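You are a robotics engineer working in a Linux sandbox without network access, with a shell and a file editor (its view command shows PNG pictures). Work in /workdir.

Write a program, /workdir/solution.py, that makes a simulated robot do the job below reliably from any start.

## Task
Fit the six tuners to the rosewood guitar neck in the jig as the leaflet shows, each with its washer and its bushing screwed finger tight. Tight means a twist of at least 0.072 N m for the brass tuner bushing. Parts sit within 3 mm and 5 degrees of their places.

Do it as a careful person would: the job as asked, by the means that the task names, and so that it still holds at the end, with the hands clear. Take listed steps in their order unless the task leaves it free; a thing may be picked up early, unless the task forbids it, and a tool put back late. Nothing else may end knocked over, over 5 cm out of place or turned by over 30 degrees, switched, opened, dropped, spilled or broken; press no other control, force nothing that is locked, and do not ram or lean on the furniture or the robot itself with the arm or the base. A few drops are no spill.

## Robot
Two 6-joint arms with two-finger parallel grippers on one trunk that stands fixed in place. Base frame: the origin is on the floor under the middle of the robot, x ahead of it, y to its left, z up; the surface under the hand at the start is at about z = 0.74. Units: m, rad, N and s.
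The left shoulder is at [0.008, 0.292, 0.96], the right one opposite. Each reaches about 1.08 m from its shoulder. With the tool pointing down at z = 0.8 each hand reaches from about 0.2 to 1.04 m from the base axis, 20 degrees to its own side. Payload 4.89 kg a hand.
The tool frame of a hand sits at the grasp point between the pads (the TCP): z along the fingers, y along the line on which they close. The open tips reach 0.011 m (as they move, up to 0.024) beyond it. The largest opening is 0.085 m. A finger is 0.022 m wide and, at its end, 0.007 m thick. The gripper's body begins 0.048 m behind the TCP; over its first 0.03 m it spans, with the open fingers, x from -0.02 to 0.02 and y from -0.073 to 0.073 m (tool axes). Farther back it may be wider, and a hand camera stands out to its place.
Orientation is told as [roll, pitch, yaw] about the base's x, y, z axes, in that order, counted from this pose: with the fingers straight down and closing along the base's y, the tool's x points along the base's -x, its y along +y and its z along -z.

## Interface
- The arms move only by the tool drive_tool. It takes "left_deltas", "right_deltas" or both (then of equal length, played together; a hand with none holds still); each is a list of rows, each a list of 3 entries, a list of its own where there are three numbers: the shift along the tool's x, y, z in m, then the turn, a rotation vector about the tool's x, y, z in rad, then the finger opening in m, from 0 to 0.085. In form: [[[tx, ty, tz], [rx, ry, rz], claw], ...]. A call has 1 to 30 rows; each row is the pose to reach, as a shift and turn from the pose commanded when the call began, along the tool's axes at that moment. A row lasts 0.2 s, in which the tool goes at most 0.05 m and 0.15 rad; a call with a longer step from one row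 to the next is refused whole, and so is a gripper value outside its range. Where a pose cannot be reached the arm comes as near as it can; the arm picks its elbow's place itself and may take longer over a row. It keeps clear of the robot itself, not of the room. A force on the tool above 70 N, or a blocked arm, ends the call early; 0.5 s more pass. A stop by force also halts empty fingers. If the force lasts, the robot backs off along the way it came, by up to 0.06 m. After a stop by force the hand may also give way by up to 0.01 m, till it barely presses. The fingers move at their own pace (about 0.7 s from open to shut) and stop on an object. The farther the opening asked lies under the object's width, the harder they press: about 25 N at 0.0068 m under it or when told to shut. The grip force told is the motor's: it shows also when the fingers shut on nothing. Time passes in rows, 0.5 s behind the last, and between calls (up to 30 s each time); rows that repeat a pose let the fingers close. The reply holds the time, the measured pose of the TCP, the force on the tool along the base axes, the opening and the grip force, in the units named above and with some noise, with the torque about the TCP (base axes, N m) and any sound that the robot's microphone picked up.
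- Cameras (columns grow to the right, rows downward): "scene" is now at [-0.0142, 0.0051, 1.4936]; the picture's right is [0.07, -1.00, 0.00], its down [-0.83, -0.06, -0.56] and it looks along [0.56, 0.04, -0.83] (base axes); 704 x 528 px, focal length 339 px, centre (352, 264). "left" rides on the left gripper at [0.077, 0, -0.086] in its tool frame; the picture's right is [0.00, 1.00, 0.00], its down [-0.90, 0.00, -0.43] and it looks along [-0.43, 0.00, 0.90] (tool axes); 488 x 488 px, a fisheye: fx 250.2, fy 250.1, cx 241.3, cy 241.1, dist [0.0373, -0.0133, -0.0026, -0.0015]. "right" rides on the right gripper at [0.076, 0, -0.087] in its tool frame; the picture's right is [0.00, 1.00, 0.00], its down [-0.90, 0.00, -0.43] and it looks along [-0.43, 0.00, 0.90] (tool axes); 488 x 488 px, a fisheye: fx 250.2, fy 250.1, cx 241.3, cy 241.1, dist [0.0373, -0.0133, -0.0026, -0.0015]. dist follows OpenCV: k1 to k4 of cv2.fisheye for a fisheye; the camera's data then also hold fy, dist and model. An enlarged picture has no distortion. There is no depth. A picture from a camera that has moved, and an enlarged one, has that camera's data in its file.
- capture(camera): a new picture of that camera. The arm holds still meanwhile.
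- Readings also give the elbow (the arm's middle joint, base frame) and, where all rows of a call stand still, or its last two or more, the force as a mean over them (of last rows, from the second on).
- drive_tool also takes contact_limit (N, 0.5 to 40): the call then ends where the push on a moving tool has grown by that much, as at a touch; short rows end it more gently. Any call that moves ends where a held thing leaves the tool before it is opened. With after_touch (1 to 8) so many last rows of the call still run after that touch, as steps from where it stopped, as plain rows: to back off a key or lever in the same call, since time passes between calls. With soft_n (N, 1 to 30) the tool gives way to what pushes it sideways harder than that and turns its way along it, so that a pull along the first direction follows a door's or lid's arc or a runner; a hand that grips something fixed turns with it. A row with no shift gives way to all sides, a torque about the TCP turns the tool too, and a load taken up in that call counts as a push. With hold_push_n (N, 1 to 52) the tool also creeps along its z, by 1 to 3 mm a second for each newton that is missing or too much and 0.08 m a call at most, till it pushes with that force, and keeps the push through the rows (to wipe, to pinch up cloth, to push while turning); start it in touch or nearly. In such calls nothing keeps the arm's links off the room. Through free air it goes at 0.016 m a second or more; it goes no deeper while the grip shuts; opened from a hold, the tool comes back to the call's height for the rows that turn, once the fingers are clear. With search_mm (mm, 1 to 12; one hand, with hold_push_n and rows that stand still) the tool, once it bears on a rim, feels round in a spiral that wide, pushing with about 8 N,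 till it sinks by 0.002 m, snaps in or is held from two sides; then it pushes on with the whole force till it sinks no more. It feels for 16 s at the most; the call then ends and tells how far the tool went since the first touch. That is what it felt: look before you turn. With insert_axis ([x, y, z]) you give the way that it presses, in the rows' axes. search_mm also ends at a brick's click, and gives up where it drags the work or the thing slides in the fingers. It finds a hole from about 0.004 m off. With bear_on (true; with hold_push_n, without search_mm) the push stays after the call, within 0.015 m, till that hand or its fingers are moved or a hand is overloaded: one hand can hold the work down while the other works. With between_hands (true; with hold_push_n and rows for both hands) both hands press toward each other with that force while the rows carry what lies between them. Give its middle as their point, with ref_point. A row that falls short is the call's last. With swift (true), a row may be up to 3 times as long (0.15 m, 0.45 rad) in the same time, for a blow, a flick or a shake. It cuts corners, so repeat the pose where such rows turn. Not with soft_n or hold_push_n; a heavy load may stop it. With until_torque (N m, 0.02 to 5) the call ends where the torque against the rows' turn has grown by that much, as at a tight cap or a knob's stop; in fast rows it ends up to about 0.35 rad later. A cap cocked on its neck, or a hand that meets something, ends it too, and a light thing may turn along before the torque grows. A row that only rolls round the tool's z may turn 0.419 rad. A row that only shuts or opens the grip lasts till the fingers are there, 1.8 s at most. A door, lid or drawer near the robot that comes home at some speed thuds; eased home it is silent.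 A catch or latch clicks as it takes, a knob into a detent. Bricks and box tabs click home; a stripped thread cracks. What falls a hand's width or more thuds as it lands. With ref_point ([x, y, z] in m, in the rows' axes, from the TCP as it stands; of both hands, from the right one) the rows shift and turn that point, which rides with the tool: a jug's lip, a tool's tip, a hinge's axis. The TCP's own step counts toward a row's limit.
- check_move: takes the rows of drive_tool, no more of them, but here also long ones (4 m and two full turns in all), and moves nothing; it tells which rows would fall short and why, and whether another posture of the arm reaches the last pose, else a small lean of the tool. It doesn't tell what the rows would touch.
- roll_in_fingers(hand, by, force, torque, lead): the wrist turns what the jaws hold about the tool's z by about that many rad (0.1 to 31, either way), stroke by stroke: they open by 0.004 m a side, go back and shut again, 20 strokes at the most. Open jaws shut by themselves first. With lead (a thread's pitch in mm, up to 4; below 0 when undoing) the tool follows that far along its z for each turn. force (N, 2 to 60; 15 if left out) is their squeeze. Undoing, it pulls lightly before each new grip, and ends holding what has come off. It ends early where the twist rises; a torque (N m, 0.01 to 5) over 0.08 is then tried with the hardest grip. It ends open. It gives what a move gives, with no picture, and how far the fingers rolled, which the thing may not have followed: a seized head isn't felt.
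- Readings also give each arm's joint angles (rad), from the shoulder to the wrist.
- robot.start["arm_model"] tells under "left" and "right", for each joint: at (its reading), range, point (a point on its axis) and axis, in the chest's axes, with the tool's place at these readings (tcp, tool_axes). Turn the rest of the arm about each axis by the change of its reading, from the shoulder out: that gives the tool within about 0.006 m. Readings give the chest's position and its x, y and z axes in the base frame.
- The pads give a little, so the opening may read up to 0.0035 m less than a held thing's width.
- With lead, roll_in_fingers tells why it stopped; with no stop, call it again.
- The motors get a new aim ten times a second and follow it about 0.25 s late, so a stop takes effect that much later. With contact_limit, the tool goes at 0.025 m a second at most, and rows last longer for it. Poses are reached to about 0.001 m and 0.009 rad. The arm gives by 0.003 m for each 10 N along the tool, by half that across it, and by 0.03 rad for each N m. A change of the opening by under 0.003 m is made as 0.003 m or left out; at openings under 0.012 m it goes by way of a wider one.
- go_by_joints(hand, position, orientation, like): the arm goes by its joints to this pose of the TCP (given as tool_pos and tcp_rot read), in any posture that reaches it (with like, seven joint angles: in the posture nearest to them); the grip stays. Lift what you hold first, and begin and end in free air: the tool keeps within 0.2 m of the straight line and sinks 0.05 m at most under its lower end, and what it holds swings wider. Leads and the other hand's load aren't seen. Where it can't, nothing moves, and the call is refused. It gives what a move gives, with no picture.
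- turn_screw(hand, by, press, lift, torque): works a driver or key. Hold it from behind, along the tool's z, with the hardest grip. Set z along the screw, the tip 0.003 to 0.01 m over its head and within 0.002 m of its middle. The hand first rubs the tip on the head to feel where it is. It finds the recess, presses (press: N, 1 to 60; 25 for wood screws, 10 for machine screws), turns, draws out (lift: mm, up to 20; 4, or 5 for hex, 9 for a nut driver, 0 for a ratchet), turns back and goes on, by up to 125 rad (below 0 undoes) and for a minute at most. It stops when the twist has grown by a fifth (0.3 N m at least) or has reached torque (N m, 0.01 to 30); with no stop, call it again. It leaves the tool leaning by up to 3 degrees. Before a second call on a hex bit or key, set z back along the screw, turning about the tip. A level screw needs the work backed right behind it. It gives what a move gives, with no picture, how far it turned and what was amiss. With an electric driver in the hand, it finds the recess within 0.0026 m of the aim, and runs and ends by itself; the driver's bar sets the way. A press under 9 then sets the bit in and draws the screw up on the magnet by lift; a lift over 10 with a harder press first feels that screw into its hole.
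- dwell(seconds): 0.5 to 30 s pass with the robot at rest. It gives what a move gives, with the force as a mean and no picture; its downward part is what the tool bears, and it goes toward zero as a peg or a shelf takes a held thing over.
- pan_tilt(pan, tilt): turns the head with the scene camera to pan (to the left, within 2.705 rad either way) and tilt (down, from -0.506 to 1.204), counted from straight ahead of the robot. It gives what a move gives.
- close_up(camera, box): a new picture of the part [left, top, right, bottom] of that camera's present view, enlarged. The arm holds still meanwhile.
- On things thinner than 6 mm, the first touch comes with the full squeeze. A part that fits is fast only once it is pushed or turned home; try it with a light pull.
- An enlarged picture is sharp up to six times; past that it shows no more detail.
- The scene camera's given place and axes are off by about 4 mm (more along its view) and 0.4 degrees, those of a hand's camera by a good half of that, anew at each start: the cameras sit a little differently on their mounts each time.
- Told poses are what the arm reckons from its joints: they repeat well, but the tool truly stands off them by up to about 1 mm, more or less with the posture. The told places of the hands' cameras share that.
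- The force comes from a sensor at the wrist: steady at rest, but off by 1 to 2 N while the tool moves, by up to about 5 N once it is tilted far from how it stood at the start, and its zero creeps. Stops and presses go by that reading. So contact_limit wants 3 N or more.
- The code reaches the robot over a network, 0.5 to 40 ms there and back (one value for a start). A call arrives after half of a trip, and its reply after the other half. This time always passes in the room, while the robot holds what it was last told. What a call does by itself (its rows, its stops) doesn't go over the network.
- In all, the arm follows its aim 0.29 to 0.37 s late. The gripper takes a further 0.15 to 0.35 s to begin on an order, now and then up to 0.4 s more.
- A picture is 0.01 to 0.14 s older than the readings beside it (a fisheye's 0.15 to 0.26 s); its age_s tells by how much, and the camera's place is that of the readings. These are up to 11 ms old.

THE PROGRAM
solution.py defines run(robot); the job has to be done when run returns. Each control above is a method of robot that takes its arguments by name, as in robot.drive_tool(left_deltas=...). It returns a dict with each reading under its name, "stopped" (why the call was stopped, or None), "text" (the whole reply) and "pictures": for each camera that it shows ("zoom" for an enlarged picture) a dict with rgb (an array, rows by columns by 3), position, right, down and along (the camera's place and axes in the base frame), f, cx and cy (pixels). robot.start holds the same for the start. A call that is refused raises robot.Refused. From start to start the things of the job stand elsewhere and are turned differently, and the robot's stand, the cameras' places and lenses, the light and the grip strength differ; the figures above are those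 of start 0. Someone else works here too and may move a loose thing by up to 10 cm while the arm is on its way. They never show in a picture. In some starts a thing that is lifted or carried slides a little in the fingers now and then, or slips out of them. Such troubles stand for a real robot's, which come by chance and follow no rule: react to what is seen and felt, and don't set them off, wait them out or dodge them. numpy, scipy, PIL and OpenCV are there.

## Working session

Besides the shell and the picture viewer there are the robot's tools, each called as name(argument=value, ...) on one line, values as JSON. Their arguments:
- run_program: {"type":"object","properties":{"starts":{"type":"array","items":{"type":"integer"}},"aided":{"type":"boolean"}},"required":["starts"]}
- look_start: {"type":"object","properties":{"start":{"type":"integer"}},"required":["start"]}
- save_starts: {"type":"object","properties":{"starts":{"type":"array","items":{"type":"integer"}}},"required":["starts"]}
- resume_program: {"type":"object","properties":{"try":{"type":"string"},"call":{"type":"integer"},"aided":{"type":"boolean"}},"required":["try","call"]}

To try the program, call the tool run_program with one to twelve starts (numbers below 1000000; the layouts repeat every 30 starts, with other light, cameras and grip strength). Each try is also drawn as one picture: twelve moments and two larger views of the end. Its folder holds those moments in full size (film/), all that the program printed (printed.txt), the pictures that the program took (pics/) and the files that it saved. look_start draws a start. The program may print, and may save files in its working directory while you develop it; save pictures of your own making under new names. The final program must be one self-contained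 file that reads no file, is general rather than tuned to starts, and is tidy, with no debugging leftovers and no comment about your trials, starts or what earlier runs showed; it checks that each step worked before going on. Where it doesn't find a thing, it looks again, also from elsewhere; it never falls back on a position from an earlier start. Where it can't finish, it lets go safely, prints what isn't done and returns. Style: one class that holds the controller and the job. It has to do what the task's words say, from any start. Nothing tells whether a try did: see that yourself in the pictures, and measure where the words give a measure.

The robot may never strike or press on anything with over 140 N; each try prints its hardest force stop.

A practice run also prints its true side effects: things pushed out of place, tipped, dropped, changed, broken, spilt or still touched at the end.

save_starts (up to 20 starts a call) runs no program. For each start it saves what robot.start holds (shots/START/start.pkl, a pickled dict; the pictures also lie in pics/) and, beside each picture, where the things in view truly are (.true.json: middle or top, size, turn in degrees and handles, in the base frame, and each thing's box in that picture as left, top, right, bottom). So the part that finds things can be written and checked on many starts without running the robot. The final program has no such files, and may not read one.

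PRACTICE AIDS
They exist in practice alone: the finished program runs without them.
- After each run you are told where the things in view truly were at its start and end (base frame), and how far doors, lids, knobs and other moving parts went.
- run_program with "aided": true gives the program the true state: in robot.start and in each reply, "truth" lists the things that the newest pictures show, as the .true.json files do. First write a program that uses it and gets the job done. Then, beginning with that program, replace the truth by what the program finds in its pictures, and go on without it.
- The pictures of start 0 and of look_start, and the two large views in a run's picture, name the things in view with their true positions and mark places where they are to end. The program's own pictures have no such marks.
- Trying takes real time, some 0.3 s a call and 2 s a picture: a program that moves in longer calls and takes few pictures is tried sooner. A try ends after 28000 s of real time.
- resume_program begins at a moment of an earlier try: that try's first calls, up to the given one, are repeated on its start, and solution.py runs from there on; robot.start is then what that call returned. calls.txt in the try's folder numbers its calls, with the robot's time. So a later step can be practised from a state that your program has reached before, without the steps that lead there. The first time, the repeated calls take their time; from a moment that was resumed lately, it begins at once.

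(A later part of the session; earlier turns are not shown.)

```bash
cd /workdir; cat src/30_parts.py src/50_control.py
```

```text
def find_shapes(view, kinds, centre, half):
    """Things of the kinds that stand near centre, at its height, by template matching; best first."""
    lift, step = kinds[0].height * UP, kinds[0].grain
    slant = (centre - view.position) / (centre - view.position)[2]
    size = int((1.2 * max(np.linalg.norm(np.vstack(k.solid), axis=1).max() for k in kinds) + 2 * MM) / step)
    plan, grid = plan_view(view, kinds[0].tint(view), centre + lift, np.add(half, size * step), step)
    grid = grid[size:-size, size:-size]
    trials = [(kind, yaw) for kind in kinds for yaw in kind.yaws]
    score, choice = np.full(grid.shape[:2], -1.0), np.zeros(grid.shape[:2], int)
    for k, (kind, yaw) in enumerate(trials):
        shape = np.zeros((2 * size + 1, 2 * size + 1), np.uint8)
        for part in placed(kind.solid, -lift, turn(yaw)):
            corners = (part - part[:, 2:] * slant)[:, 1::-1] / step + size
            cv2.fillConvexPoly(shape, cv2.convexHull(np.round(corners * 16).astype(np.int32)), 1, cv2.LINE_8, 4)
        rim = cv2.dilate(shape, np.ones((3, 3), np.uint8), iterations=max(int(2 * MM / step), 2, size // 8))
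        pattern = np.where(shape, 1 / shape.sum(), -1.0 * rim / (rim.sum() - shape.sum()))
        result = cv2.matchTemplate(plan, pattern.astype(np.float32), cv2.TM_CCORR)
        choice[result > score] = k
        score = np.maximum(score, result)
    things = []
    while score.max() > kinds[0].least:
        best = np.unravel_index(score.argmax(), score.shape)
        kind, yaw = trials[choice[best]]
        things.append(make_thing(kind, grid[best] - lift, turn(yaw), score[best]))
        score[np.linalg.norm(grid - grid[best], axis=-1) < kind.spacing] = -1
    return things


def refine(thing, views, spread, reaches, frame=np.eye(3)):
    """The thing fitted to its outlines in the views. spread is how far it may be shifted (mm) and turned
    (degrees) along the frame's axes; its score becomes the least share of outline found in a view."""
    kind = thing.kind
    groups = [(parts, sign) for parts, sign in ((kind.edged, 1), (kind.holes, -1)) if parts]

    def moved(x):
        return thing.position + frame @ x[:3], rotation(frame @ x[3:]) @ thing.axes

    def scene(x):
        pose = moved(x)
        return [(view, placed(parts, *pose), placed(kind.plain, *pose) + view.hand)
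                for view in views for parts, _ in groups]

    images = [sign * tint for tint in map(kind.tint, views) for _, sign in groups]
    spread = np.maximum(spread, 1e-3) * np.repeat([MM, DEG], 3)
    x, shares = fit_outlines(images, scene, np.zeros(6), spread, np.array(reaches) * MM)
    return make_thing(kind, *moved(x), np.reshape(shares, (len(views), -1)).mean(1).min())


def crossing(first, second):
    """Where a thing is that two views, each paired with its match, have found in an assumed plane."""
    lift = first[1].kind.height * UP
    across, sums = np.eye(3) * 1e-3, first[1].position * 1e-3
    for view, thing in (first, second):
        ray = thing.position + lift - view.position
        flat = np.eye(3) - np.outer(ray, ray) / (ray @ ray)
        across, sums = across + flat, sums + flat @ thing.position
    return np.linalg.solve(across, sums)


def make_thing(kind, position, axes, score=0.0):
    return SimpleNamespace(kind=kind, position=position, axes=axes, score=score)


def is_among(thing, kinds):
    return any(thing.kind is kind for kind in kinds)


def point_of(thing, point):
    return thing.position + thing.axes @ point


# ---------------------------------------------------------------- the parts

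def finger_pads(opening):
    face = slab(22 * MM, 37.5 * MM, 3.7 * MM, [0], (0, tip_reach(opening) - 18.75 * MM))[:, [0, 2, 1]]
    return [np.vstack([face + [0, side * (opening / 2 + back), 0] for back in (0, 6.5 * MM)]) for side in (-1, 1)]


def finger_links(opening):
    tip = tip_reach(opening) * UP
    backs = [block((-13, 13), (5 * side, 20 * side), (-30, 3)) * MM + [0, side * opening / 2, 0] for side in (-1, 1)]
    return [part + tip for part in backs + [block((-13, 13), (-60, 60), (-45, -36)) * MM]]


def make_kind(name, tint, edged=(), holes=(), plain=(), solid=None, rest=0.0, least=0.5, **search):
    """What a sort of thing looks like. In the image that tint makes, its edged parts are bright, its
    holes are dark and its plain parts only hide. Its solid parts make the template, which is sought
    at the given yaws and grain in the plane at its height; two such things lie spacing apart, and
    rest above the mat when they are loose."""
    return SimpleNamespace(name=name, tint=tint, edged=list(edged), holes=list(holes), plain=list(plain),
                           solid=solid or [*edged, *plain], rest=rest, least=least, **search)


def tuner_kind(name, side):
    """A tuner with its origin under the middle of its body and its key toward -x."""
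    body = slab(20.8 * MM, 19.9 * MM, 0.8 * MM, [10.1 * MM])
    key = slab(14 * MM, 18 * MM, 5 * MM, [5.9 * MM, 10.7 * MM], (-25.3 * MM, -4 * MM * side))
    shaft = slab(10 * MM, 4 * MM, 0.5 * MM, [7 * MM, 9 * MM], (-14.5 * MM, -4 * MM * side))
    foot = np.array([1.5 * MM, 2 * MM * side, 0])
    post = np.vstack([ring(3 * MM, 10 * MM), ring(3 * MM, 38 * MM)]) + foot
    return make_kind(name, greyness, [body, key], plain=[shaft, post], foot=foot,
                     height=10 * MM, spacing=26 * MM, grain=MM, yaws=np.arange(0, 360, 8) * DEG)


BASS = tuner_kind("bass tuner", 1)
TREBLE = tuner_kind("treble tuner", -1)

PLATE_HEIGHT = 28.4 * MM
POCKET_DEPTH = 4 * MM
POCKETS = [np.array([25.5 * row, 44.0 * place, 0]) * MM for row in (-1, 1) for place in (-1, 0, 1)]
PLATE = make_kind(
    "jig", paintedness, holes=[slab(21.8 * MM, 20.9 * MM, 0.7 * MM, [0], pocket[:2]) for pocket in POCKETS],
    height=0, least=0.35, spacing=0.1, grain=2 * MM, yaws=np.arange(-30, 31, 2) * DEG,
    solid=[block(x, (-68, 68), [0]) * MM for x in ((-40, -36.5), (-14.5, 14.5), (36.5, 40))]
    + [block((-40, 40), y, [0]) * MM for y in ((-68, -54.5), (-33.5, -10.5), (10.5, 33.5), (54.5, 68))])

HOLES = [np.array([24.0 * row, 44.0 * place, 0]) * MM for row in (-1, 1) for place in (-1, 0, 1)]
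NECK = make_kind("neck", darkness, [ring(5 * MM, 0) + hole for hole in HOLES], rest=40 * MM,
                 height=0, spacing=0.1, grain=MM, yaws=np.arange(-30, 31, 2) * DEG)
NECK_SEAT = np.array([0, 2, 20.6]) * MM
NECK_GRIPS = {LEFT: (-105 * MM, 43.5 * MM), RIGHT: (-435 * MM, 52.5 * MM)}
NECK_TILES = [(0.13, 0), (0.13, 0.18), (0.13, -0.18), (-0.1, 0)]

POST_HEIGHT = 14 * MM
POST = np.vstack([ring(3 * MM, -3 * MM), ring(3 * MM, POST_HEIGHT)])
SEAT = make_kind("hole", woodiness, holes=[ring(5 * MM, 0)], plain=[POST])

WASHER_TOP = 1.6 * MM
WASHER = make_kind(
    "washer", silveriness, [ring(7.68 * MM, WASHER_TOP)], [ring(4.53 * MM, WASHER_TOP)], rest=8 * MM,
    solid=[np.vstack([np.roll(ring(r * MM, WASHER_TOP), k, 0)[:2] for r in (4.5, 7.7)]) for k in range(24)],
    height=WASHER_TOP, spacing=10 * MM, grain=0.5 * MM, yaws=[0.0])
FRONT_TILES = [(-0.12, -0.29), (-0.12, -0.07), (-0.12, -0.51), (-0.1, 0.15),
               (0.12, 0.15), (0.12, -0.07), (0.12, -0.29), (-0.09, 0.36)]

HEAD_HEIGHT = 5 * MM
THREAD_LENGTH = 9 * MM
THREAD_PITCH_MM = 0.75
TIGHT = 0.072
BETWEEN_FINGERS = np.array([-33, 0, 24]) * MM
BUSHING = [np.vstack([ring(6.93 * MM, z, 6) for z in (0, HEAD_HEIGHT)]) @ turn(30 * DEG),
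           np.vstack([ring(4 * MM, z) for z in (-THREAD_LENGTH, 0)])]


def bushing_kind(name, tipped, yaws):
    """A bushing at rest, with its origin on the ground under its head. Its axis, from the thread to
    the head, is tipped from upright toward +x by so many degrees."""
    axes = turn(0, tipped * DEG)
    middle = axes @ UP * HEAD_HEIGHT / 2
    shoulder = -middle * [1, 1, 0] - np.vstack(placed(BUSHING, 0, axes))[:, 2].min() * UP
    return make_kind(name, brassiness, placed(BUSHING, shoulder, axes), head=shoulder + middle, frame=axes,
                     height=6 * MM, spacing=13 * MM, least=0.3, grain=0.5 * MM, yaws=np.arange(*yaws) * DEG)


FLAT = bushing_kind("bushing", 90, (0, 360, 10))
TILTED = bushing_kind("tilted bushing", 77.5, (0, 360, 10))
UPRIGHT = bushing_kind("upright bushing", 0, (0, 60, 10))
UPENDED = bushing_kind("upended bushing", 180, (0, 60, 10))
LYING, STANDING = [FLAT, TILTED], [UPRIGHT, UPENDED]
BUSHINGS = LYING + STANDING
HEAD = make_kind("bushing's head", brassiness, [BUSHING[0] - HEAD_HEIGHT / 2 * UP])

FAMILIES = {kind.name: family for family in ([BASS, TREBLE], [NECK], [WASHER], BUSHINGS) for kind in family}
TUNER_TILES = [(-0.09, 0.15), (0.09, 0.17), (-0.09, 0.36), (0.11, 0.36), (-0.12, -0.07)]


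def make_grasp(point, turned, pitch, opening, width, hover=30 * MM, at=TIP):
    """How a thing is taken: a point of it and where that is to lie at the tool, the tool's yaw against
    the thing's, its pitch, the opening before and after, and the height from which it comes down."""
    return SimpleNamespace(point=np.array(point, float), turned=turned, pitch=pitch, opening=opening, width=width,
                           hover=hover, at=at)


def pad_corner(pitch, height):
    """The point between the pads that lies in the lower corner of leaning fingers, so high above it."""
    inset = height / (np.cos(pitch) + abs(np.sin(pitch)))
    return TIP + [np.sign(pitch) * (inset - 11 * MM), 0, -inset]


def grid_points(xs, ys, zs):
    """Points (in mm) on both fingers: across them, out from their middle plane and back from their tips."""
    return block(xs, [side * y for y in ys for side in (-1, 1)], -np.array(zs)) * MM + TIP


FINGER_POINTS = grid_points(range(-12, 13, 2), range(8, 19, 2), (0, 5, 10, 15))
LINK_POINTS = np.vstack([grid_points((-13, 0, 13), (18, 28), (24, 34)), grid_points((-19, 0, 19), (25, 48), (44, 58))])


class TunerFitter:
    """Drives the two arms and their cameras, and fits the tuners to the neck with them."""

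    def __init__(self, robot):
        self.robot = robot
        self.now = robot.start
        self.base, self.lens, self.mount, self.aim, self.claw = {}, {}, {}, {}, {}
        for hand in (LEFT, RIGHT):
            self.base[hand] = np.add(self.now["chest position"], self.now["arm_model"][hand]["point"][0])
            self.aim[hand] = pose = self.pose(hand)
            self.claw[hand] = WIDE
            self.lens[hand] = lens = self.now["pictures"][hand]
            axes = tool_axes(pose)
            self.mount[hand] = np.r_[(lens["position"] - pose[:3]) @ axes,
                                     Rotation.from_matrix(axes.T @ camera_axes(lens)).as_rotvec()]
        self.gains = {}
        self.floor = TABLE + 0.01
        self.jig = None
        self.seats = []
        self.seen = []
        self.taken_at = {}
        self.staging = None
        self.setbacks = 0
        self.dice = np.random.default_rng(0)
        self.done = []

    # ------------------------------------------------------------ moving

    def call(self, name, **arguments):
        reply = getattr(self.robot, name)(**arguments)
        if "left_tool_pos" in reply:
            self.now = reply
        return reply

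    def pose(self, hand):
        """The measured pose, with the yaw counted on through half turns as the wrist stands."""
        roll, pitch, yaw = self.now[hand + "_tcp_rot"]
        joints = self.now[hand + "_joint angles"]
        wound = (joints[6] - joints[0]) * (1 if hand == LEFT else -1)
        return np.array([*self.now[hand + "_tool_pos"], wound + wrap(yaw - wound), pitch, roll])

    def width(self, hand):
        return self.now[hand + "_width"]

    def distance(self, hand, spot):
        return np.linalg.norm((spot - self.base[hand])[:2])

    def outward(self, hand, spot):
        x, y, _ = spot - self.base[hand]
        return np.arctan2(y, x)

    def wrist_yaw(self, hand, spot, yaw, period=2 * np.pi):
        """Of the yaws a period apart, the one nearest to the middle of the wrist's range over the spot."""
        skew = np.arcsin(min(WRIST_OFFSET / self.distance(hand, spot), 0.7))
        middle = self.outward(hand, spot) + (skew if hand == LEFT else -skew)
        return middle + np.clip((yaw - middle + period / 2) % period - period / 2, -WRIST_RANGE, WRIST_RANGE)

    def rows(self, hand, poses):
        start, axes = self.aim[hand][:3], tool_axes(self.aim[hand])
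        rows, last = [], np.zeros(3)
        for pose in poses:
            short = Rotation.from_matrix(axes.T @ tool_axes(pose)).as_rotvec()
            long = short * (1 - 2 * np.pi / max(np.linalg.norm(short), 1e-9))
            last = long if np.linalg.norm(long - last) < np.linalg.norm(short - last) - 1 else short
            rows.append([((pose[:3] - start) @ axes).tolist(), last.tolist(), self.claw[hand]])
        return rows

    def drive(self, goals, step=0.04, hold=0, **options):
        """Take the hands to their goal poses along straight lines; False if something stopped them."""
        starts = {hand: self.aim[hand] for hand in goals}
        ways = {hand: goals[hand] - starts[hand] for hand in goals}
        count = int(max(max(np.linalg.norm(way[:3]) / step, abs(way[3:]).sum() / 0.14) for way in ways.values())) + 1
        shares = np.r_[np.arange(1, count + 1) / count, np.ones(hold)]
        for first in range(0, len(shares), 20):
            paths = {hand: starts[hand] + np.outer(shares[first:first + 20], ways[hand]) for hand in goals}
            deltas = {hand + "_deltas": self.rows(hand, path) for hand, path in paths.items()}
            stopped = self.call("drive_tool", **deltas, **options)["stopped"]
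            for hand, path in paths.items():
                start, way, pose = starts[hand], ways[hand], self.pose(hand)
                got = (pose - start)[:3] @ way[:3] / max(way[:3] @ way[:3], 1e-9)
                self.aim[hand] = start + np.clip(got, 0, 1) * way if stopped else path[-1]
                if np.linalg.norm((pose - self.aim[hand])[:3]) > 8 * MM or abs(pose - self.aim[hand])[3:].max() > 0.05:
                    self.aim[hand], stopped = pose, True
            if stopped:
                return False
        return True

    def move(self, hand, pose, **options):
        if not self.drive({hand: pose}, **options):
            raise RuntimeError(f"the {hand} arm was stopped on its way")

    def lift(self, hand, height, **options):
        self.move(hand, raised(self.aim[hand], height), **options)

    def route(self, hand, pose):
        """Corners of the way to a pose that stays over all that stands on the mat."""
        here, there = self.aim[hand], np.array(pose)
        if np.linalg.norm((there - here)[:2]) < 0.01 and abs(there - here)[3:].max() < 0.1:
            return [there]
        clear = self.floor + 0.11
        return ([raised(here, clear - here[2])] * int(here[2] < clear - 0.01)
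                + [raised(there, clear - there[2])] * int(there[2] < clear - 0.01) + [there])

    def travel(self, hand, pose, claw=None):
        *corners, goal = self.route(hand, pose)
        for k, corner in enumerate(corners):
            if k and claw is not None:
                self.claw[hand] = claw
            self.move(hand, corner)
        if claw is not None:
            self.claw[hand] = claw
        self.move(hand, goal, hold=3)

    def in_reach(self, hand, *poses):
        path, last = [], self.aim[hand]
        for pose in self.route(hand, poses[0]) + list(poses[1:]):
            count = int(abs(pose - last)[3:].sum() / 0.7) + 1
            path += [last + (pose - last) * (k + 1) / count for k in range(count)]
            last = pose
        return "fall short" not in self.call("check_move", **{hand + "_deltas": self.rows(hand, path)})["text"]

    def settle(self, hand, point, target):
        """Bring a point of the tool's frame onto the target. The arm moves in steps of a millimetre,
        so a slight lean makes up what is left of the way."""
        upright = tool_axes(self.aim[hand])
        lever = upright @ point
        leaned = np.zeros(3)
        for _ in range(7):
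            pose = self.pose(hand)
            miss = target - pose[:3] - tool_axes(pose) @ point
            if np.linalg.norm(miss[:2]) < 0.3 * MM and abs(miss[2]) < 0.8 * MM:
                return
            steps = np.round((miss + leaned) / MM) * MM
            leaned = (miss + leaned - steps) * [1, 1, 0]
            lean = np.cross(UP, leaned) / min(lever[2], -0.02)
            self.move(hand, make_pose(self.aim[hand][:3] + steps, rotation(lean) @ upright, pose[3]), hold=2)

    def feel_down(self, hand, depth, limit=3.0, step=1.5 * MM):
        """Go down until the hand, or what it holds, touches; False if nothing did."""
        return not self.drive({hand: raised(self.aim[hand], -depth)}, step=step, contact_limit=limit)

    def set_claw(self, openings):
        self.claw.update(openings)
        self.taken_at = {hand: pose for hand, pose in self.taken_at.items() if self.claw[hand] == 0}
        for hold in (0, 2):
            self.drive({hand: self.aim[hand] for hand in openings}, hold=hold)

    def park(self, hand, spot):
        """Put a hand up at its own side, well away from a spot."""
        rests = [np.array([x, 0.44 if hand == LEFT else -0.44, 1.08, 0, 0, 0]) for x in (0.38, 0.7)]
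        rests.sort(key=lambda rest: np.linalg.norm(rest - self.aim[hand]))
        rest = max(rests, key=lambda rest: min(np.linalg.norm((rest[:3] - spot)[:2]), 0.42))
        if np.linalg.norm(self.aim[hand] - rest) > 0.02:
            self.travel(hand, rest)

    def make_room(self, hand, spot):
        self.park(RIGHT if hand == LEFT else LEFT, spot)

    # ------------------------------------------------------------ looking

    def look(self, hand, spot, radius):
        """An enlarged picture of the hand's camera that shows the spot and this much round it."""
        pose, lens, mount = self.pose(hand), self.lens[hand], self.mount[hand]
        axes = tool_axes(pose)
        rays = ((ring(radius, 0, 8) + spot - pose[:3]) @ axes - mount[:3]) @ rotation(mount[3:])
        pixels = fisheye_pixels(lens, rays)
        size = lens["rgb"].shape[0]
        half = np.clip(np.ptp(pixels, axis=0).max() / 2, size / 12, size / 3)
        middle = np.clip((pixels.min(0) + pixels.max(0)) / 2, half, size - half)
        reply = self.call("close_up", camera=hand, box=np.r_[middle - half, middle + half].tolist())
        view = make_view(reply["pictures"]["zoom"])
        gains = white_balance(view)
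        self.gains[hand] = self.gains.get(hand, 1.0) if gains is None else gains
        view.rgb = np.minimum(view.rgb * self.gains[hand], 255).astype(np.uint8)
        view.tool, view.opening = (pose[:3], axes), self.width(hand)
        view.hand = placed(finger_pads(view.opening) + finger_links(view.opening), *view.tool)
        return mounted(view, mount)

    def viewpoint(self, hand, spot, distance, yaw=None):
        """A pose from which the camera looks down on the spot, past the fingers. Very near the arm's
        base and very far from it the hand leans, so that it gets there."""
        lean = np.interp(self.distance(hand, spot), [0.16, 0.33, 0.72, 1.0], [25, 0, 0, -30]) * DEG
        yaw = self.outward(hand, spot) if yaw is None else yaw
        aside = 8 * DEG
        sight = self.mount[hand][:3] + distance * np.array([-np.sin(aside), 0, np.cos(aside)])
        return pose_for(sight, spot, yaw, aside + lean * np.cos(yaw - self.outward(hand, spot)))

    def look_down(self, spot, distance, radius):
        """A picture from above, by the left hand unless the spot lies far over on the other side."""
        far = self.distance(LEFT, spot) > max(min(self.distance(RIGHT, spot) + 0.36, 0.84), self.distance(RIGHT, spot))
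        for hand in (RIGHT, LEFT) if far else (LEFT, RIGHT):
            self.make_room(hand, spot)
            pose = self.viewpoint(hand, spot, distance)
            if self.in_reach(hand, pose):
                self.travel(hand, pose)
                return self.look(hand, spot, radius)
        raise LookupError("no camera gets over the spot")
```

```bash
cd /workdir; cat src/55_setup.py src/60_handling.py
```

```text
    # ------------------------------------------------------------ getting ready

    def find_jig(self):
        """Find the jig's red plate with the head's camera, then with the left hand's."""
        middle = np.array([0.6, 0.0, self.floor + PLATE_HEIGHT])
        for pan, tilt in ((0, 1.0), (0.4, 0.9), (-0.4, 0.9), (0, 0.7)):
            for hand in (LEFT, RIGHT):
                self.park(hand, middle + [0.4, 0, 0])
            self.call("pan_tilt", pan=pan, tilt=tilt)
            view = make_view(self.call("capture", camera="scene")["pictures"]["scene"])
            for guess in find_shapes(view, [PLATE], middle, (0.4, 0.6))[:2]:
                near = self.look_down(guess.position, 0.28, 0.12)
                found = find_shapes(near, [PLATE], guess.position, 0.11)
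                if found and found[0].score > 0.5:
                    self.jig = refine(found[0], [near], (5, 5, 3, 0, 0, 2), (4, 3, 2, 1))
                    return
        raise RuntimeError("the jig is nowhere to be seen")

    def on_mat(self, x, y):
        """The point of the mat at this offset from the jig's plate."""
        return point_of(self.jig, [x, y, 0]) * [1, 1, 0] + self.floor * UP

    def calibrate_left(self):
        """Fit the left camera's place on its hand, and the jig's place, to views from several sides.
        A light touch on the plate tells its height."""
        self.make_room(LEFT, self.jig.position)
        views = []
        for turned, before, height in ((-90, 65, 70), (-90, 0, 70), (90, 65, 70), (90, 0, 70), (0, 65, 60), (0, 0, 50)):
            point = np.array([before, 0, height]) * MM
            self.travel(LEFT, pose_for(point, self.jig.position, yaw_of(self.jig.axes) + turned * DEG), WIDE)
            views.append(self.look(LEFT, self.jig.position, 0.065))
        self.set_claw({LEFT: 12 * MM})
        if not self.feel_down(LEFT, 0.045, step=MM):
            raise RuntimeError("the jig's plate is not where it was seen")
        level = self.pose(LEFT)[2] - TIP[2]
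        self.lift(LEFT, 0.03)

        def scene(x):
            return [(mounted(view, x[:6]), placed(PLATE.holes, [*x[6:8], level], turn(x[8])), view.hand) for view in views]

        guess = [*self.mount[LEFT], *self.jig.position[:2], yaw_of(self.jig.axes)]
        x, shares = fit_outlines([-paintedness(view) for view in views], scene, guess,
                                 MOUNT_SPREAD + [6 * MM, 6 * MM, DEG], MOUNT_REACHES)
        if np.median(shares) < 0.6:
            raise RuntimeError("the left camera's views of the jig do not agree")
        self.mount[LEFT] = x[:6]
        self.jig = make_thing(PLATE, np.array([*x[6:8], level]), turn(x[8]))
        self.floor = level - PLATE_HEIGHT
        self.note("jig", self.jig.position * 1000, x[8])  #dev

    def calibrate_right(self):
        """Fit the right camera's place on its hand to views of the fingers over the mat."""
        spot = self.on_mat(-0.12, -0.3) + 0.08 * UP
        self.make_room(RIGHT, spot)
        self.travel(RIGHT, pose_for(TIP, spot, self.outward(RIGHT, spot), 20 * DEG))
        views = []
        for opening in (45 * MM, 14 * MM):
            self.set_claw({RIGHT: opening})
            views.append(self.look(RIGHT, spot + 5 * MM * UP, opening / 2 + 14 * MM))

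        def scene(x):
            return [(mounted(view, x[:6]), placed(finger_pads(view.opening + x[6]), *view.tool), view.hand[2:])
                    for view in views]

        x, shares = fit_outlines([greyness(view) for view in views], scene, [*self.mount[RIGHT], 0],
                                 MOUNT_SPREAD + [0.3 * MM], MOUNT_REACHES)
        if np.mean(shares) < 0.5:
            raise RuntimeError("the right camera does not show the fingers clearly")
        self.mount[RIGHT] = x[:6]

    # ------------------------------------------------------------ finding, taking and putting

    def candidates(self, kinds, tiles):
        """Loose things of the kinds: those seen before, then those that a look at each tile shows."""
        family = FAMILIES[kinds[0].name]
        for tile in [None, *tiles[self.setbacks // 2:], *tiles[:self.setbacks // 2]]:
            if tile is not None:
                spot = self.on_mat(*tile) + kinds[0].rest * UP
                view = self.look_down(spot, 0.33, 0.15)
                self.seen = [thing for thing in self.seen
                             if not is_among(thing, family) or abs(thing.position - spot).max() > 0.12]
                self.seen += [thing for thing in find_shapes(view, family, spot, 0.135) if self.is_loose(thing)]
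                self.note("seen", [(t.kind.name, t.position.round(3).tolist(), round(float(t.score), 2)) for t in self.seen])  #dev
            while any(is_among(thing, kinds) for thing in self.seen):
                yield self.seen.pop([is_among(thing, kinds) for thing in self.seen].index(True))

    def is_loose(self, thing):
        x, y, _ = (thing.position - self.jig.position) @ self.jig.axes
        return (abs(x) > (0.065 if is_among(thing, [BASS, TREBLE]) else 0.045) or abs(y) > 0.075) and all(
            np.linalg.norm(thing.position - other.position) > 8 * MM for other in self.seen)

    def match(self, view, kinds, spot, half):
        return min(find_shapes(view, kinds, spot, half), default=None,
                   key=lambda thing: np.linalg.norm(thing.position - spot) - 0.1 * thing.score)

    def find(self, kinds, tiles, radius):
        """A loose thing of the kinds as seen from close above, and that view."""
        for guess in self.candidates(kinds, tiles):
            view = self.look_down(guess.position, 0.2, radius)
            thing = self.match(view, FAMILIES[guess.kind.name], guess.position, 0.03)
            if thing and is_among(thing, kinds):
                thing = refine(thing, [view], (2, 2, 0, 0, 0, 8), (2, 1.5, 1, 0.5))
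                if thing.score > 0.3:
                    return thing, view
        raise LookupError(f"no loose {kinds[0].name} is to be seen")

    def pinpoint(self, hand, thing, above, kinds):
        """Which of the kinds a thing is, and its place, from a slanted view and the one from above."""
        view = self.look(hand, thing.position + thing.kind.height * UP, 0.035)
        fits = []
        for kind in kinds:
            again = self.match(view, [kind], thing.position, 0.02)
            if again:
                guess = make_thing(kind, crossing((above, thing), (view, again)), thing.axes)
                fits.append(refine(guess, [above, view], (2, 2, 3, 0, 0, 5), (2, 1.5, 1, 0.5, 0.4)))
        self.note("fits", [(t.kind.name, round((t.position[2] - self.floor) * 1000, 1), round(float(t.score), 2)) for t in fits])  #dev
        best = max(fits, key=lambda fit: fit.score, default=None)
        if best is None or best.score < 0.3:
            raise LookupError(f"the {thing.kind.name} has moved")
        for level in (self.floor, self.floor + best.kind.rest):
            if 0 < abs(best.position[2] - level) < 3 * MM:
                best.position[2] = level
                best = refine(best, [view], (1, 1, 0, 0, 0, 2), (2, 1, 0.5))
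        return best

    def grasp_pose(self, hand, thing, grasp):
        spot = point_of(thing, grasp.point)
        return pose_for(grasp.at, spot, self.wrist_yaw(hand, spot, yaw_of(thing.axes) + grasp.turned), grasp.pitch)

    def can_take(self, hand, thing, grasp):
        pose = self.grasp_pose(hand, thing, grasp)
        return self.in_reach(hand, raised(pose, grasp.hover), raised(pose, -0.012))

    def choose(self, thing, grasps):
        """The first hand, and the first of the grasps that grasps(hand) gives, that reach the thing."""
        for hand in (LEFT, RIGHT):
            self.make_room(hand, thing.position)
            for grasp in grasps(hand):
                if self.can_take(hand, thing, grasp):
                    return hand, grasp
        raise LookupError(f"the {thing.kind.name} is out of reach")

    def hover(self, hand, thing, grasp):
        self.make_room(hand, thing.position)
        self.travel(hand, raised(self.grasp_pose(hand, thing, grasp), grasp.hover), grasp.opening)

    def take(self, hand, thing, grasp):
        """Come down on a thing, grip it and lift it; returns its pose in the tool's frame."""
        pose = self.grasp_pose(hand, thing, grasp)
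        self.move(hand, raised(pose, grasp.hover))
        if self.feel_down(hand, grasp.hover, step=4 * MM):
            if self.pose(hand)[2] > pose[2] + 2.5 * MM:
                raise LookupError(f"something is in the way of the {thing.kind.name}")
            self.lift(hand, MM)
        held = self.to_tool(hand, thing)
        held.position[1] -= point_of(held, grasp.point)[1]
        self.set_claw({hand: 0.0})
        self.taken_at[hand] = self.aim[hand]
        self.check_grip(hand, grasp)
        self.lift(hand, grasp.hover, step=0.02, hold=2)
        self.check_grip(hand, grasp)
        return held

    def check_grip(self, hand, grasp):
        if not grasp.width - 3.5 * MM < self.width(hand) < grasp.width + 2.5 * MM:
            raise LookupError("the fingers do not hold the part")

    def to_tool(self, hand, thing):
        pose = self.pose(hand)
        axes = tool_axes(pose)
        return make_thing(thing.kind, (thing.position - pose[:3]) @ axes, axes.T @ thing.axes, thing.score)

    def from_tool(self, hand, held):
        pose = self.pose(hand)
        axes = tool_axes(pose)
        return make_thing(held.kind, pose[:3] + axes @ held.position, axes @ held.axes, held.score)

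    def in_hand(self, hand, held, radius, spread=(1.5, 0.5, 0.3, 0.3, 1, 3)):
        """The pose of a held thing in the tool's frame, as the camera sees it now."""
        thing = self.from_tool(hand, held)
        view = self.look(hand, point_of(thing, np.vstack(held.kind.edged).mean(0)), radius)
        return self.to_tool(hand, refine(thing, [view], spread, (3, 2, 1, 0.5, 0.4), view.tool[1]))

    def carrying_pose(self, held, position, axes, near_yaw):
        """The tool pose that gives a held thing this position and these axes."""
        tool = axes @ held.axes.T
        return make_pose(position - tool @ held.position, tool, near_yaw)

    def thread_on(self, hand, point, top, depth, push):
        """Let the ring whose lower end is at a point of the tool's frame down over the top of a post.
        Where it meets the top, try beside it."""
        for miss in [np.zeros(3), *ring(0.8 * MM, 0, 5), *ring(1.6 * MM, 0, 8)]:
            self.settle(hand, point, top + miss + 2 * MM * UP)
            self.feel_down(hand, depth + 2 * MM, push)
            pose = self.pose(hand)
            sunk = top[2] - pose[2] - tool_axes(pose)[2] @ point
            self.note("sunk", sunk * 1000, miss * 1000)  #dev
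            if sunk > 6 * MM:
                return
            self.lift(hand, sunk + 3 * MM)
        raise LookupError("the part does not go over the post")

    def release(self, hand, opening, height):
        self.set_claw({hand: opening})
        self.lift(hand, height, step=0.02)

    def put_down(self, hand, held, grasp, spot, yaw, pitch):
        """Set a held thing down on a spot with the tool at this yaw and pitch, and remember it there."""
        self.make_room(hand, spot)
        self.travel(hand, pose_for(grasp.at, spot + (grasp.point[2] + 12 * MM) * UP, yaw, pitch))
        self.feel_down(hand, 24 * MM, step=2 * MM)
        self.seen.insert(0, make_thing(held.kind, spot, np.eye(3)))
        self.release(hand, grasp.opening, grasp.hover)

    def free_spot(self, near, room):
        """The point of the mat nearest to a wish that has this much bare mat all round it."""
        view = self.look_down(near, 0.33, 0.16)
        bare, grid = plan_view(view, greenness(view), near, 0.15, 2 * MM)
        clear = cv2.distanceTransform(np.pad(bare > 0.5, 1).astype(np.uint8), cv2.DIST_L2, 5)[1:-1, 1:-1] * 2 * MM
        cramped = np.maximum(0, 0.33 - np.linalg.norm((grid - self.base[LEFT])[..., :2], axis=-1))
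        cost = np.linalg.norm(grid - near, axis=-1) + 30 * np.maximum(0, room - clear) + 10 * cramped
        return grid[np.unravel_index(cost.argmin(), cost.shape)]
```

```bash
cd /workdir; cat src/65_tuners.py src/70_neck.py src/75_washers.py
```

```text
    # ------------------------------------------------------------ the tuners

    def tuner_grasps(self, hand, tuner):
        """By the body, to set it in; failing that by the post with the hand leaning, to bring it nearer."""
        turned = 0.0 if tuner.kind is BASS else np.pi
        outward = self.outward(hand, tuner.position) - yaw_of(tuner.axes)
        by_body = make_grasp([0, 0, 5.5 * MM], turned, 0, 26 * MM, 19.5 * MM, 40 * MM)
        by_post = [make_grasp(tuner.kind.foot + 22 * MM * UP, outward + yaw * DEG, pitch * DEG, 20 * MM, 6 * MM)
                   for pitch in (20, 32, 40) for yaw in (0, 25, -25)]
        return [by_body] * (hand == LEFT) + by_post

    def fit_tuner(self, place):
        kind, turned = (BASS, 0.0) if POCKETS[place][0] < 0 else (TREBLE, np.pi)
        tuner, above = self.find([kind], TUNER_TILES, 0.05)
        hand, grasp = self.choose(tuner, lambda hand: self.tuner_grasps(hand, tuner))
        spot = self.free_spot(self.on_mat(0, 0.13), 45 * MM) if grasp.pitch else None
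        self.hover(hand, tuner, grasp)
        held = self.take(hand, self.pinpoint(hand, tuner, above, [kind]), grasp)
        if grasp.pitch:
            self.put_down(hand, held, grasp, spot, self.outward(hand, spot), grasp.pitch)
            return False
        rim, axes = point_of(self.jig, POCKETS[place]), self.jig.axes @ turn(turned)
        self.travel(LEFT, self.carrying_pose(held, rim + 12 * MM * UP, axes, 0.0))
        self.check_grip(LEFT, grasp)
        held = self.in_hand(LEFT, held, 0.03)
        self.note("held", held.position * 1000, held.score)  #dev
        self.move(LEFT, self.carrying_pose(held, rim + 2 * MM * UP, axes, 0.0), hold=2)
        self.settle(LEFT, held.position, rim + 2 * MM * UP)
        self.feel_down(LEFT, POCKET_DEPTH + 4 * MM)
        self.note("depth", (self.from_tool(LEFT, held).position - rim) * 1000)  #dev
        self.release(LEFT, grasp.opening, 45 * MM)
        views = [self.look(LEFT, rim + 5 * MM * UP, 0.035), self.look_down(rim, 0.19, 0.04)]
        tuner = refine(make_thing(kind, rim - POCKET_DEPTH * UP, axes), views, (2, 2, 2, 0, 0, 4), (4, 3, 2, 1, 0.5))
        miss = tuner.position - rim + POCKET_DEPTH * UP
        self.note("seated", miss * 1000, wrap(yaw_of(tuner.axes) - yaw_of(axes)) / DEG, tuner.score)  #dev
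        if abs(miss).max() > 1.6 * MM or tuner.score < 0.4:
            self.seen.insert(0, tuner)
            raise LookupError(f"the {kind.name} does not sit in its pocket")

    # ------------------------------------------------------------ the neck

    def lower_neck(self):
        neck, above = self.find([NECK], NECK_TILES, 0.075)
        neck = refine(neck, [above], (1, 1, 2, 0, 0, 1), (1, 0.5, 0.4))
        grasps = {}
        for hand, (along, width) in NECK_GRIPS.items():
            turned = -90 * DEG if hand == LEFT else 90 * DEG
            grasps[hand] = make_grasp([0, along, -15 * MM], turned, 0, width + 16 * MM, width, 45 * MM)
            self.travel(hand, raised(self.grasp_pose(hand, neck, grasps[hand]), 45 * MM), grasps[hand].opening)
        view = self.look(LEFT, neck.position, 0.06)
        neck = refine(neck, [above, view], (2, 2, 2, 0, 0, 1), (2, 1, 0.5, 0.4))
        self.note("neck", neck.position * 1000, yaw_of(neck.axes), neck.score)  #dev
        if neck.score < 0.5:
            raise LookupError("the neck has moved")
        poses = {hand: self.grasp_pose(hand, neck, grasp) for hand, grasp in grasps.items()}
        if not self.drive(poses, step=4 * MM, contact_limit=4):
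            raise LookupError("something is in the way of the neck")
        self.set_claw({LEFT: 0.0, RIGHT: 0.0})
        self.taken_at.update(poses)
        for hand, grasp in grasps.items():
            self.check_grip(hand, grasp)
        held = self.to_tool(LEFT, neck)
        seat = make_thing(NECK, point_of(self.jig, NECK_SEAT), self.jig.axes)
        over = make_thing(NECK, seat.position + 33 * MM * UP, seat.axes)
        self.carry_neck(neck, make_thing(NECK, neck.position + (over.position - neck.position + 8 * MM) * UP, neck.axes))
        self.carry_neck(self.from_tool(LEFT, held), make_thing(NECK, over.position + 8 * MM * UP, over.axes))
        for _ in range(4):
            neck = self.from_tool(LEFT, held)
            view = self.look(LEFT, point_of(neck, [0, -0.022, 0]), 0.04)
            neck = refine(neck, [view], (2, 2, 2, 0.3, 1, 0.5), (3, 2, 1, 0.5, 0.4))
            held = self.to_tool(LEFT, neck)
            miss = neck.position - over.position
            self.note("neck miss", miss * 1000, Rotation.from_matrix(neck.axes @ over.axes.T).as_rotvec() * 1000, neck.score)  #dev
            if np.linalg.norm(miss[:2]) < 0.6 * MM and abs(miss[2]) < 2 * MM:
                break
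            self.carry_neck(neck, over)
        self.press_neck_home(held, seat)
        self.set_claw({hand: grasp.opening for hand, grasp in grasps.items()})
        self.drive({hand: raised(self.aim[hand], 0.05) for hand in grasps}, step=0.02)

    def press_neck_home(self, held, seat):
        """Let the neck down; where it hangs on a post or a collar, ease it to the side and try again."""
        for miss in [*ring(MM, 0, 4), *ring(1.5 * MM, 0, 4) @ turn(45 * DEG)]:
            height = self.from_tool(LEFT, held).position[2] - seat.position[2]
            self.drive({hand: raised(aim, -height - 5 * MM) for hand, aim in self.aim.items()},
                       step=1.5 * MM, contact_limit=8)
            neck = self.from_tool(LEFT, held)
            self.note("neck down", (neck.position - seat.position) * 1000)  #dev
            if neck.position[2] - seat.position[2] < 3 * MM:
                return
            self.carry_neck(neck, make_thing(NECK, np.r_[(seat.position + miss)[:2], neck.position[2] + 3 * MM], seat.axes))
        raise RuntimeError("the neck does not go down over the posts")

    def check_neck(self):
        """Feel that the headstock lies on the tuners, and see that a post stands in each of its holes."""
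        face = point_of(self.jig, NECK_SEAT)
        self.make_room(LEFT, face)
        self.travel(LEFT, pose_for(TIP, point_of(self.jig, NECK_SEAT + [0, 22 * MM, 20 * MM]), yaw_of(self.jig.axes)), 12 * MM)
        self.feel_down(LEFT, 25 * MM, step=MM)
        height = self.pose(LEFT)[2] - TIP[2] - face[2]
        self.lift(LEFT, 0.03)
        view = self.look_down(face, 0.19, 0.06)
        seats = [make_thing(SEAT, point_of(self.jig, NECK_SEAT + hole), np.eye(3)) for hole in HOLES]
        found = [refine(seat, [view], (1.5, 1.5, 0, 0, 0, 0), (2, 1, 0.5)) for seat in seats]
        self.note("neck check", height * 1000, [(((f.position - s.position) * 1000).round(1)[:2].tolist(), round(float(f.score), 2)) for f, s in zip(found, seats)])  #dev
        if abs(height) > 2.5 * MM or np.median([seat.score for seat in found]) < 0.4:
            raise RuntimeError("the neck does not lie on the tuners")
        self.seats = [seat.position for seat in seats]

    def carry_neck(self, neck, goal):
        """Move both hands so that the neck between them goes from one pose to another, kept level."""
        turned = wrap(yaw_of(goal.axes) - yaw_of(neck.axes))
        goals = {hand: np.r_[goal.position + turn(turned) @ (aim[:3] - neck.position), aim[3:] + [turned, 0, 0]]
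                 for hand, aim in self.aim.items()}
        if not self.drive(goals, step=0.015, hold=3):
            raise RuntimeError("the neck was stopped on its way")

    # ------------------------------------------------------------ the washers

    def washer_grasps(self, hand):
        """Across the rail: upright, or leaning where the arm is stretched."""
        places = [(0, TIP)] + [(pitch * DEG, pad_corner(pitch * DEG, 0) + [-3 * MM, 0, 0]) for pitch in (15, 28)]
        return [make_grasp([0, 0, -2 * MM], turned * DEG, pitch, 21 * MM, 14.5 * MM, at=at)
                for pitch, at in places for turned in (-90, 90) if hand == LEFT]

    def fit_washer(self, place):
        washer, above = self.find([WASHER], FRONT_TILES, 0.03)
        washer.axes = self.jig.axes
        hand, grasp = self.choose(washer, self.washer_grasps)
        self.hover(hand, washer, grasp)
        held = self.take(hand, self.pinpoint(hand, washer, above, [WASHER]), grasp)
        seat = make_thing(SEAT, self.seats[place], np.eye(3))
        yaw = self.aim[hand][3]
        self.travel(hand, pose_for(held.position, seat.position + 35 * MM * UP, yaw, grasp.pitch))
        self.check_grip(hand, grasp)
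        was = held.position  #dev
        held = self.in_hand(hand, held, 0.015)
        self.note("held", was * 1000, held.position * 1000, held.score)  #dev
        seat = refine(seat, [self.look(hand, seat.position, 0.015)], (1.5, 1.5, 0, 0, 0, 0), (2, 1, 0.5, 0.4))
        self.note("seat", (seat.position - self.seats[place]) * 1000, seat.score)  #dev
        top = seat.position + POST_HEIGHT * UP
        self.move(hand, pose_for(held.position, top + 2 * MM * UP, yaw, grasp.pitch), hold=2)
        self.thread_on(hand, held.position, top, POST_HEIGHT + 3 * MM, 3)
        self.release(hand, grasp.opening, 30 * MM)
        washer = refine(make_thing(WASHER, seat.position, np.eye(3)), [self.look(hand, seat.position, 0.015)],
                        (1.5, 1.5, 0, 0, 0, 0), (3, 2, 1, 0.5))
        self.note("washer", (washer.position - seat.position) * 1000, washer.score)  #dev
        if washer.score < 0.35 or np.linalg.norm(washer.position - seat.position) > 2.5 * MM:
            raise LookupError("the washer does not lie round its post")
```

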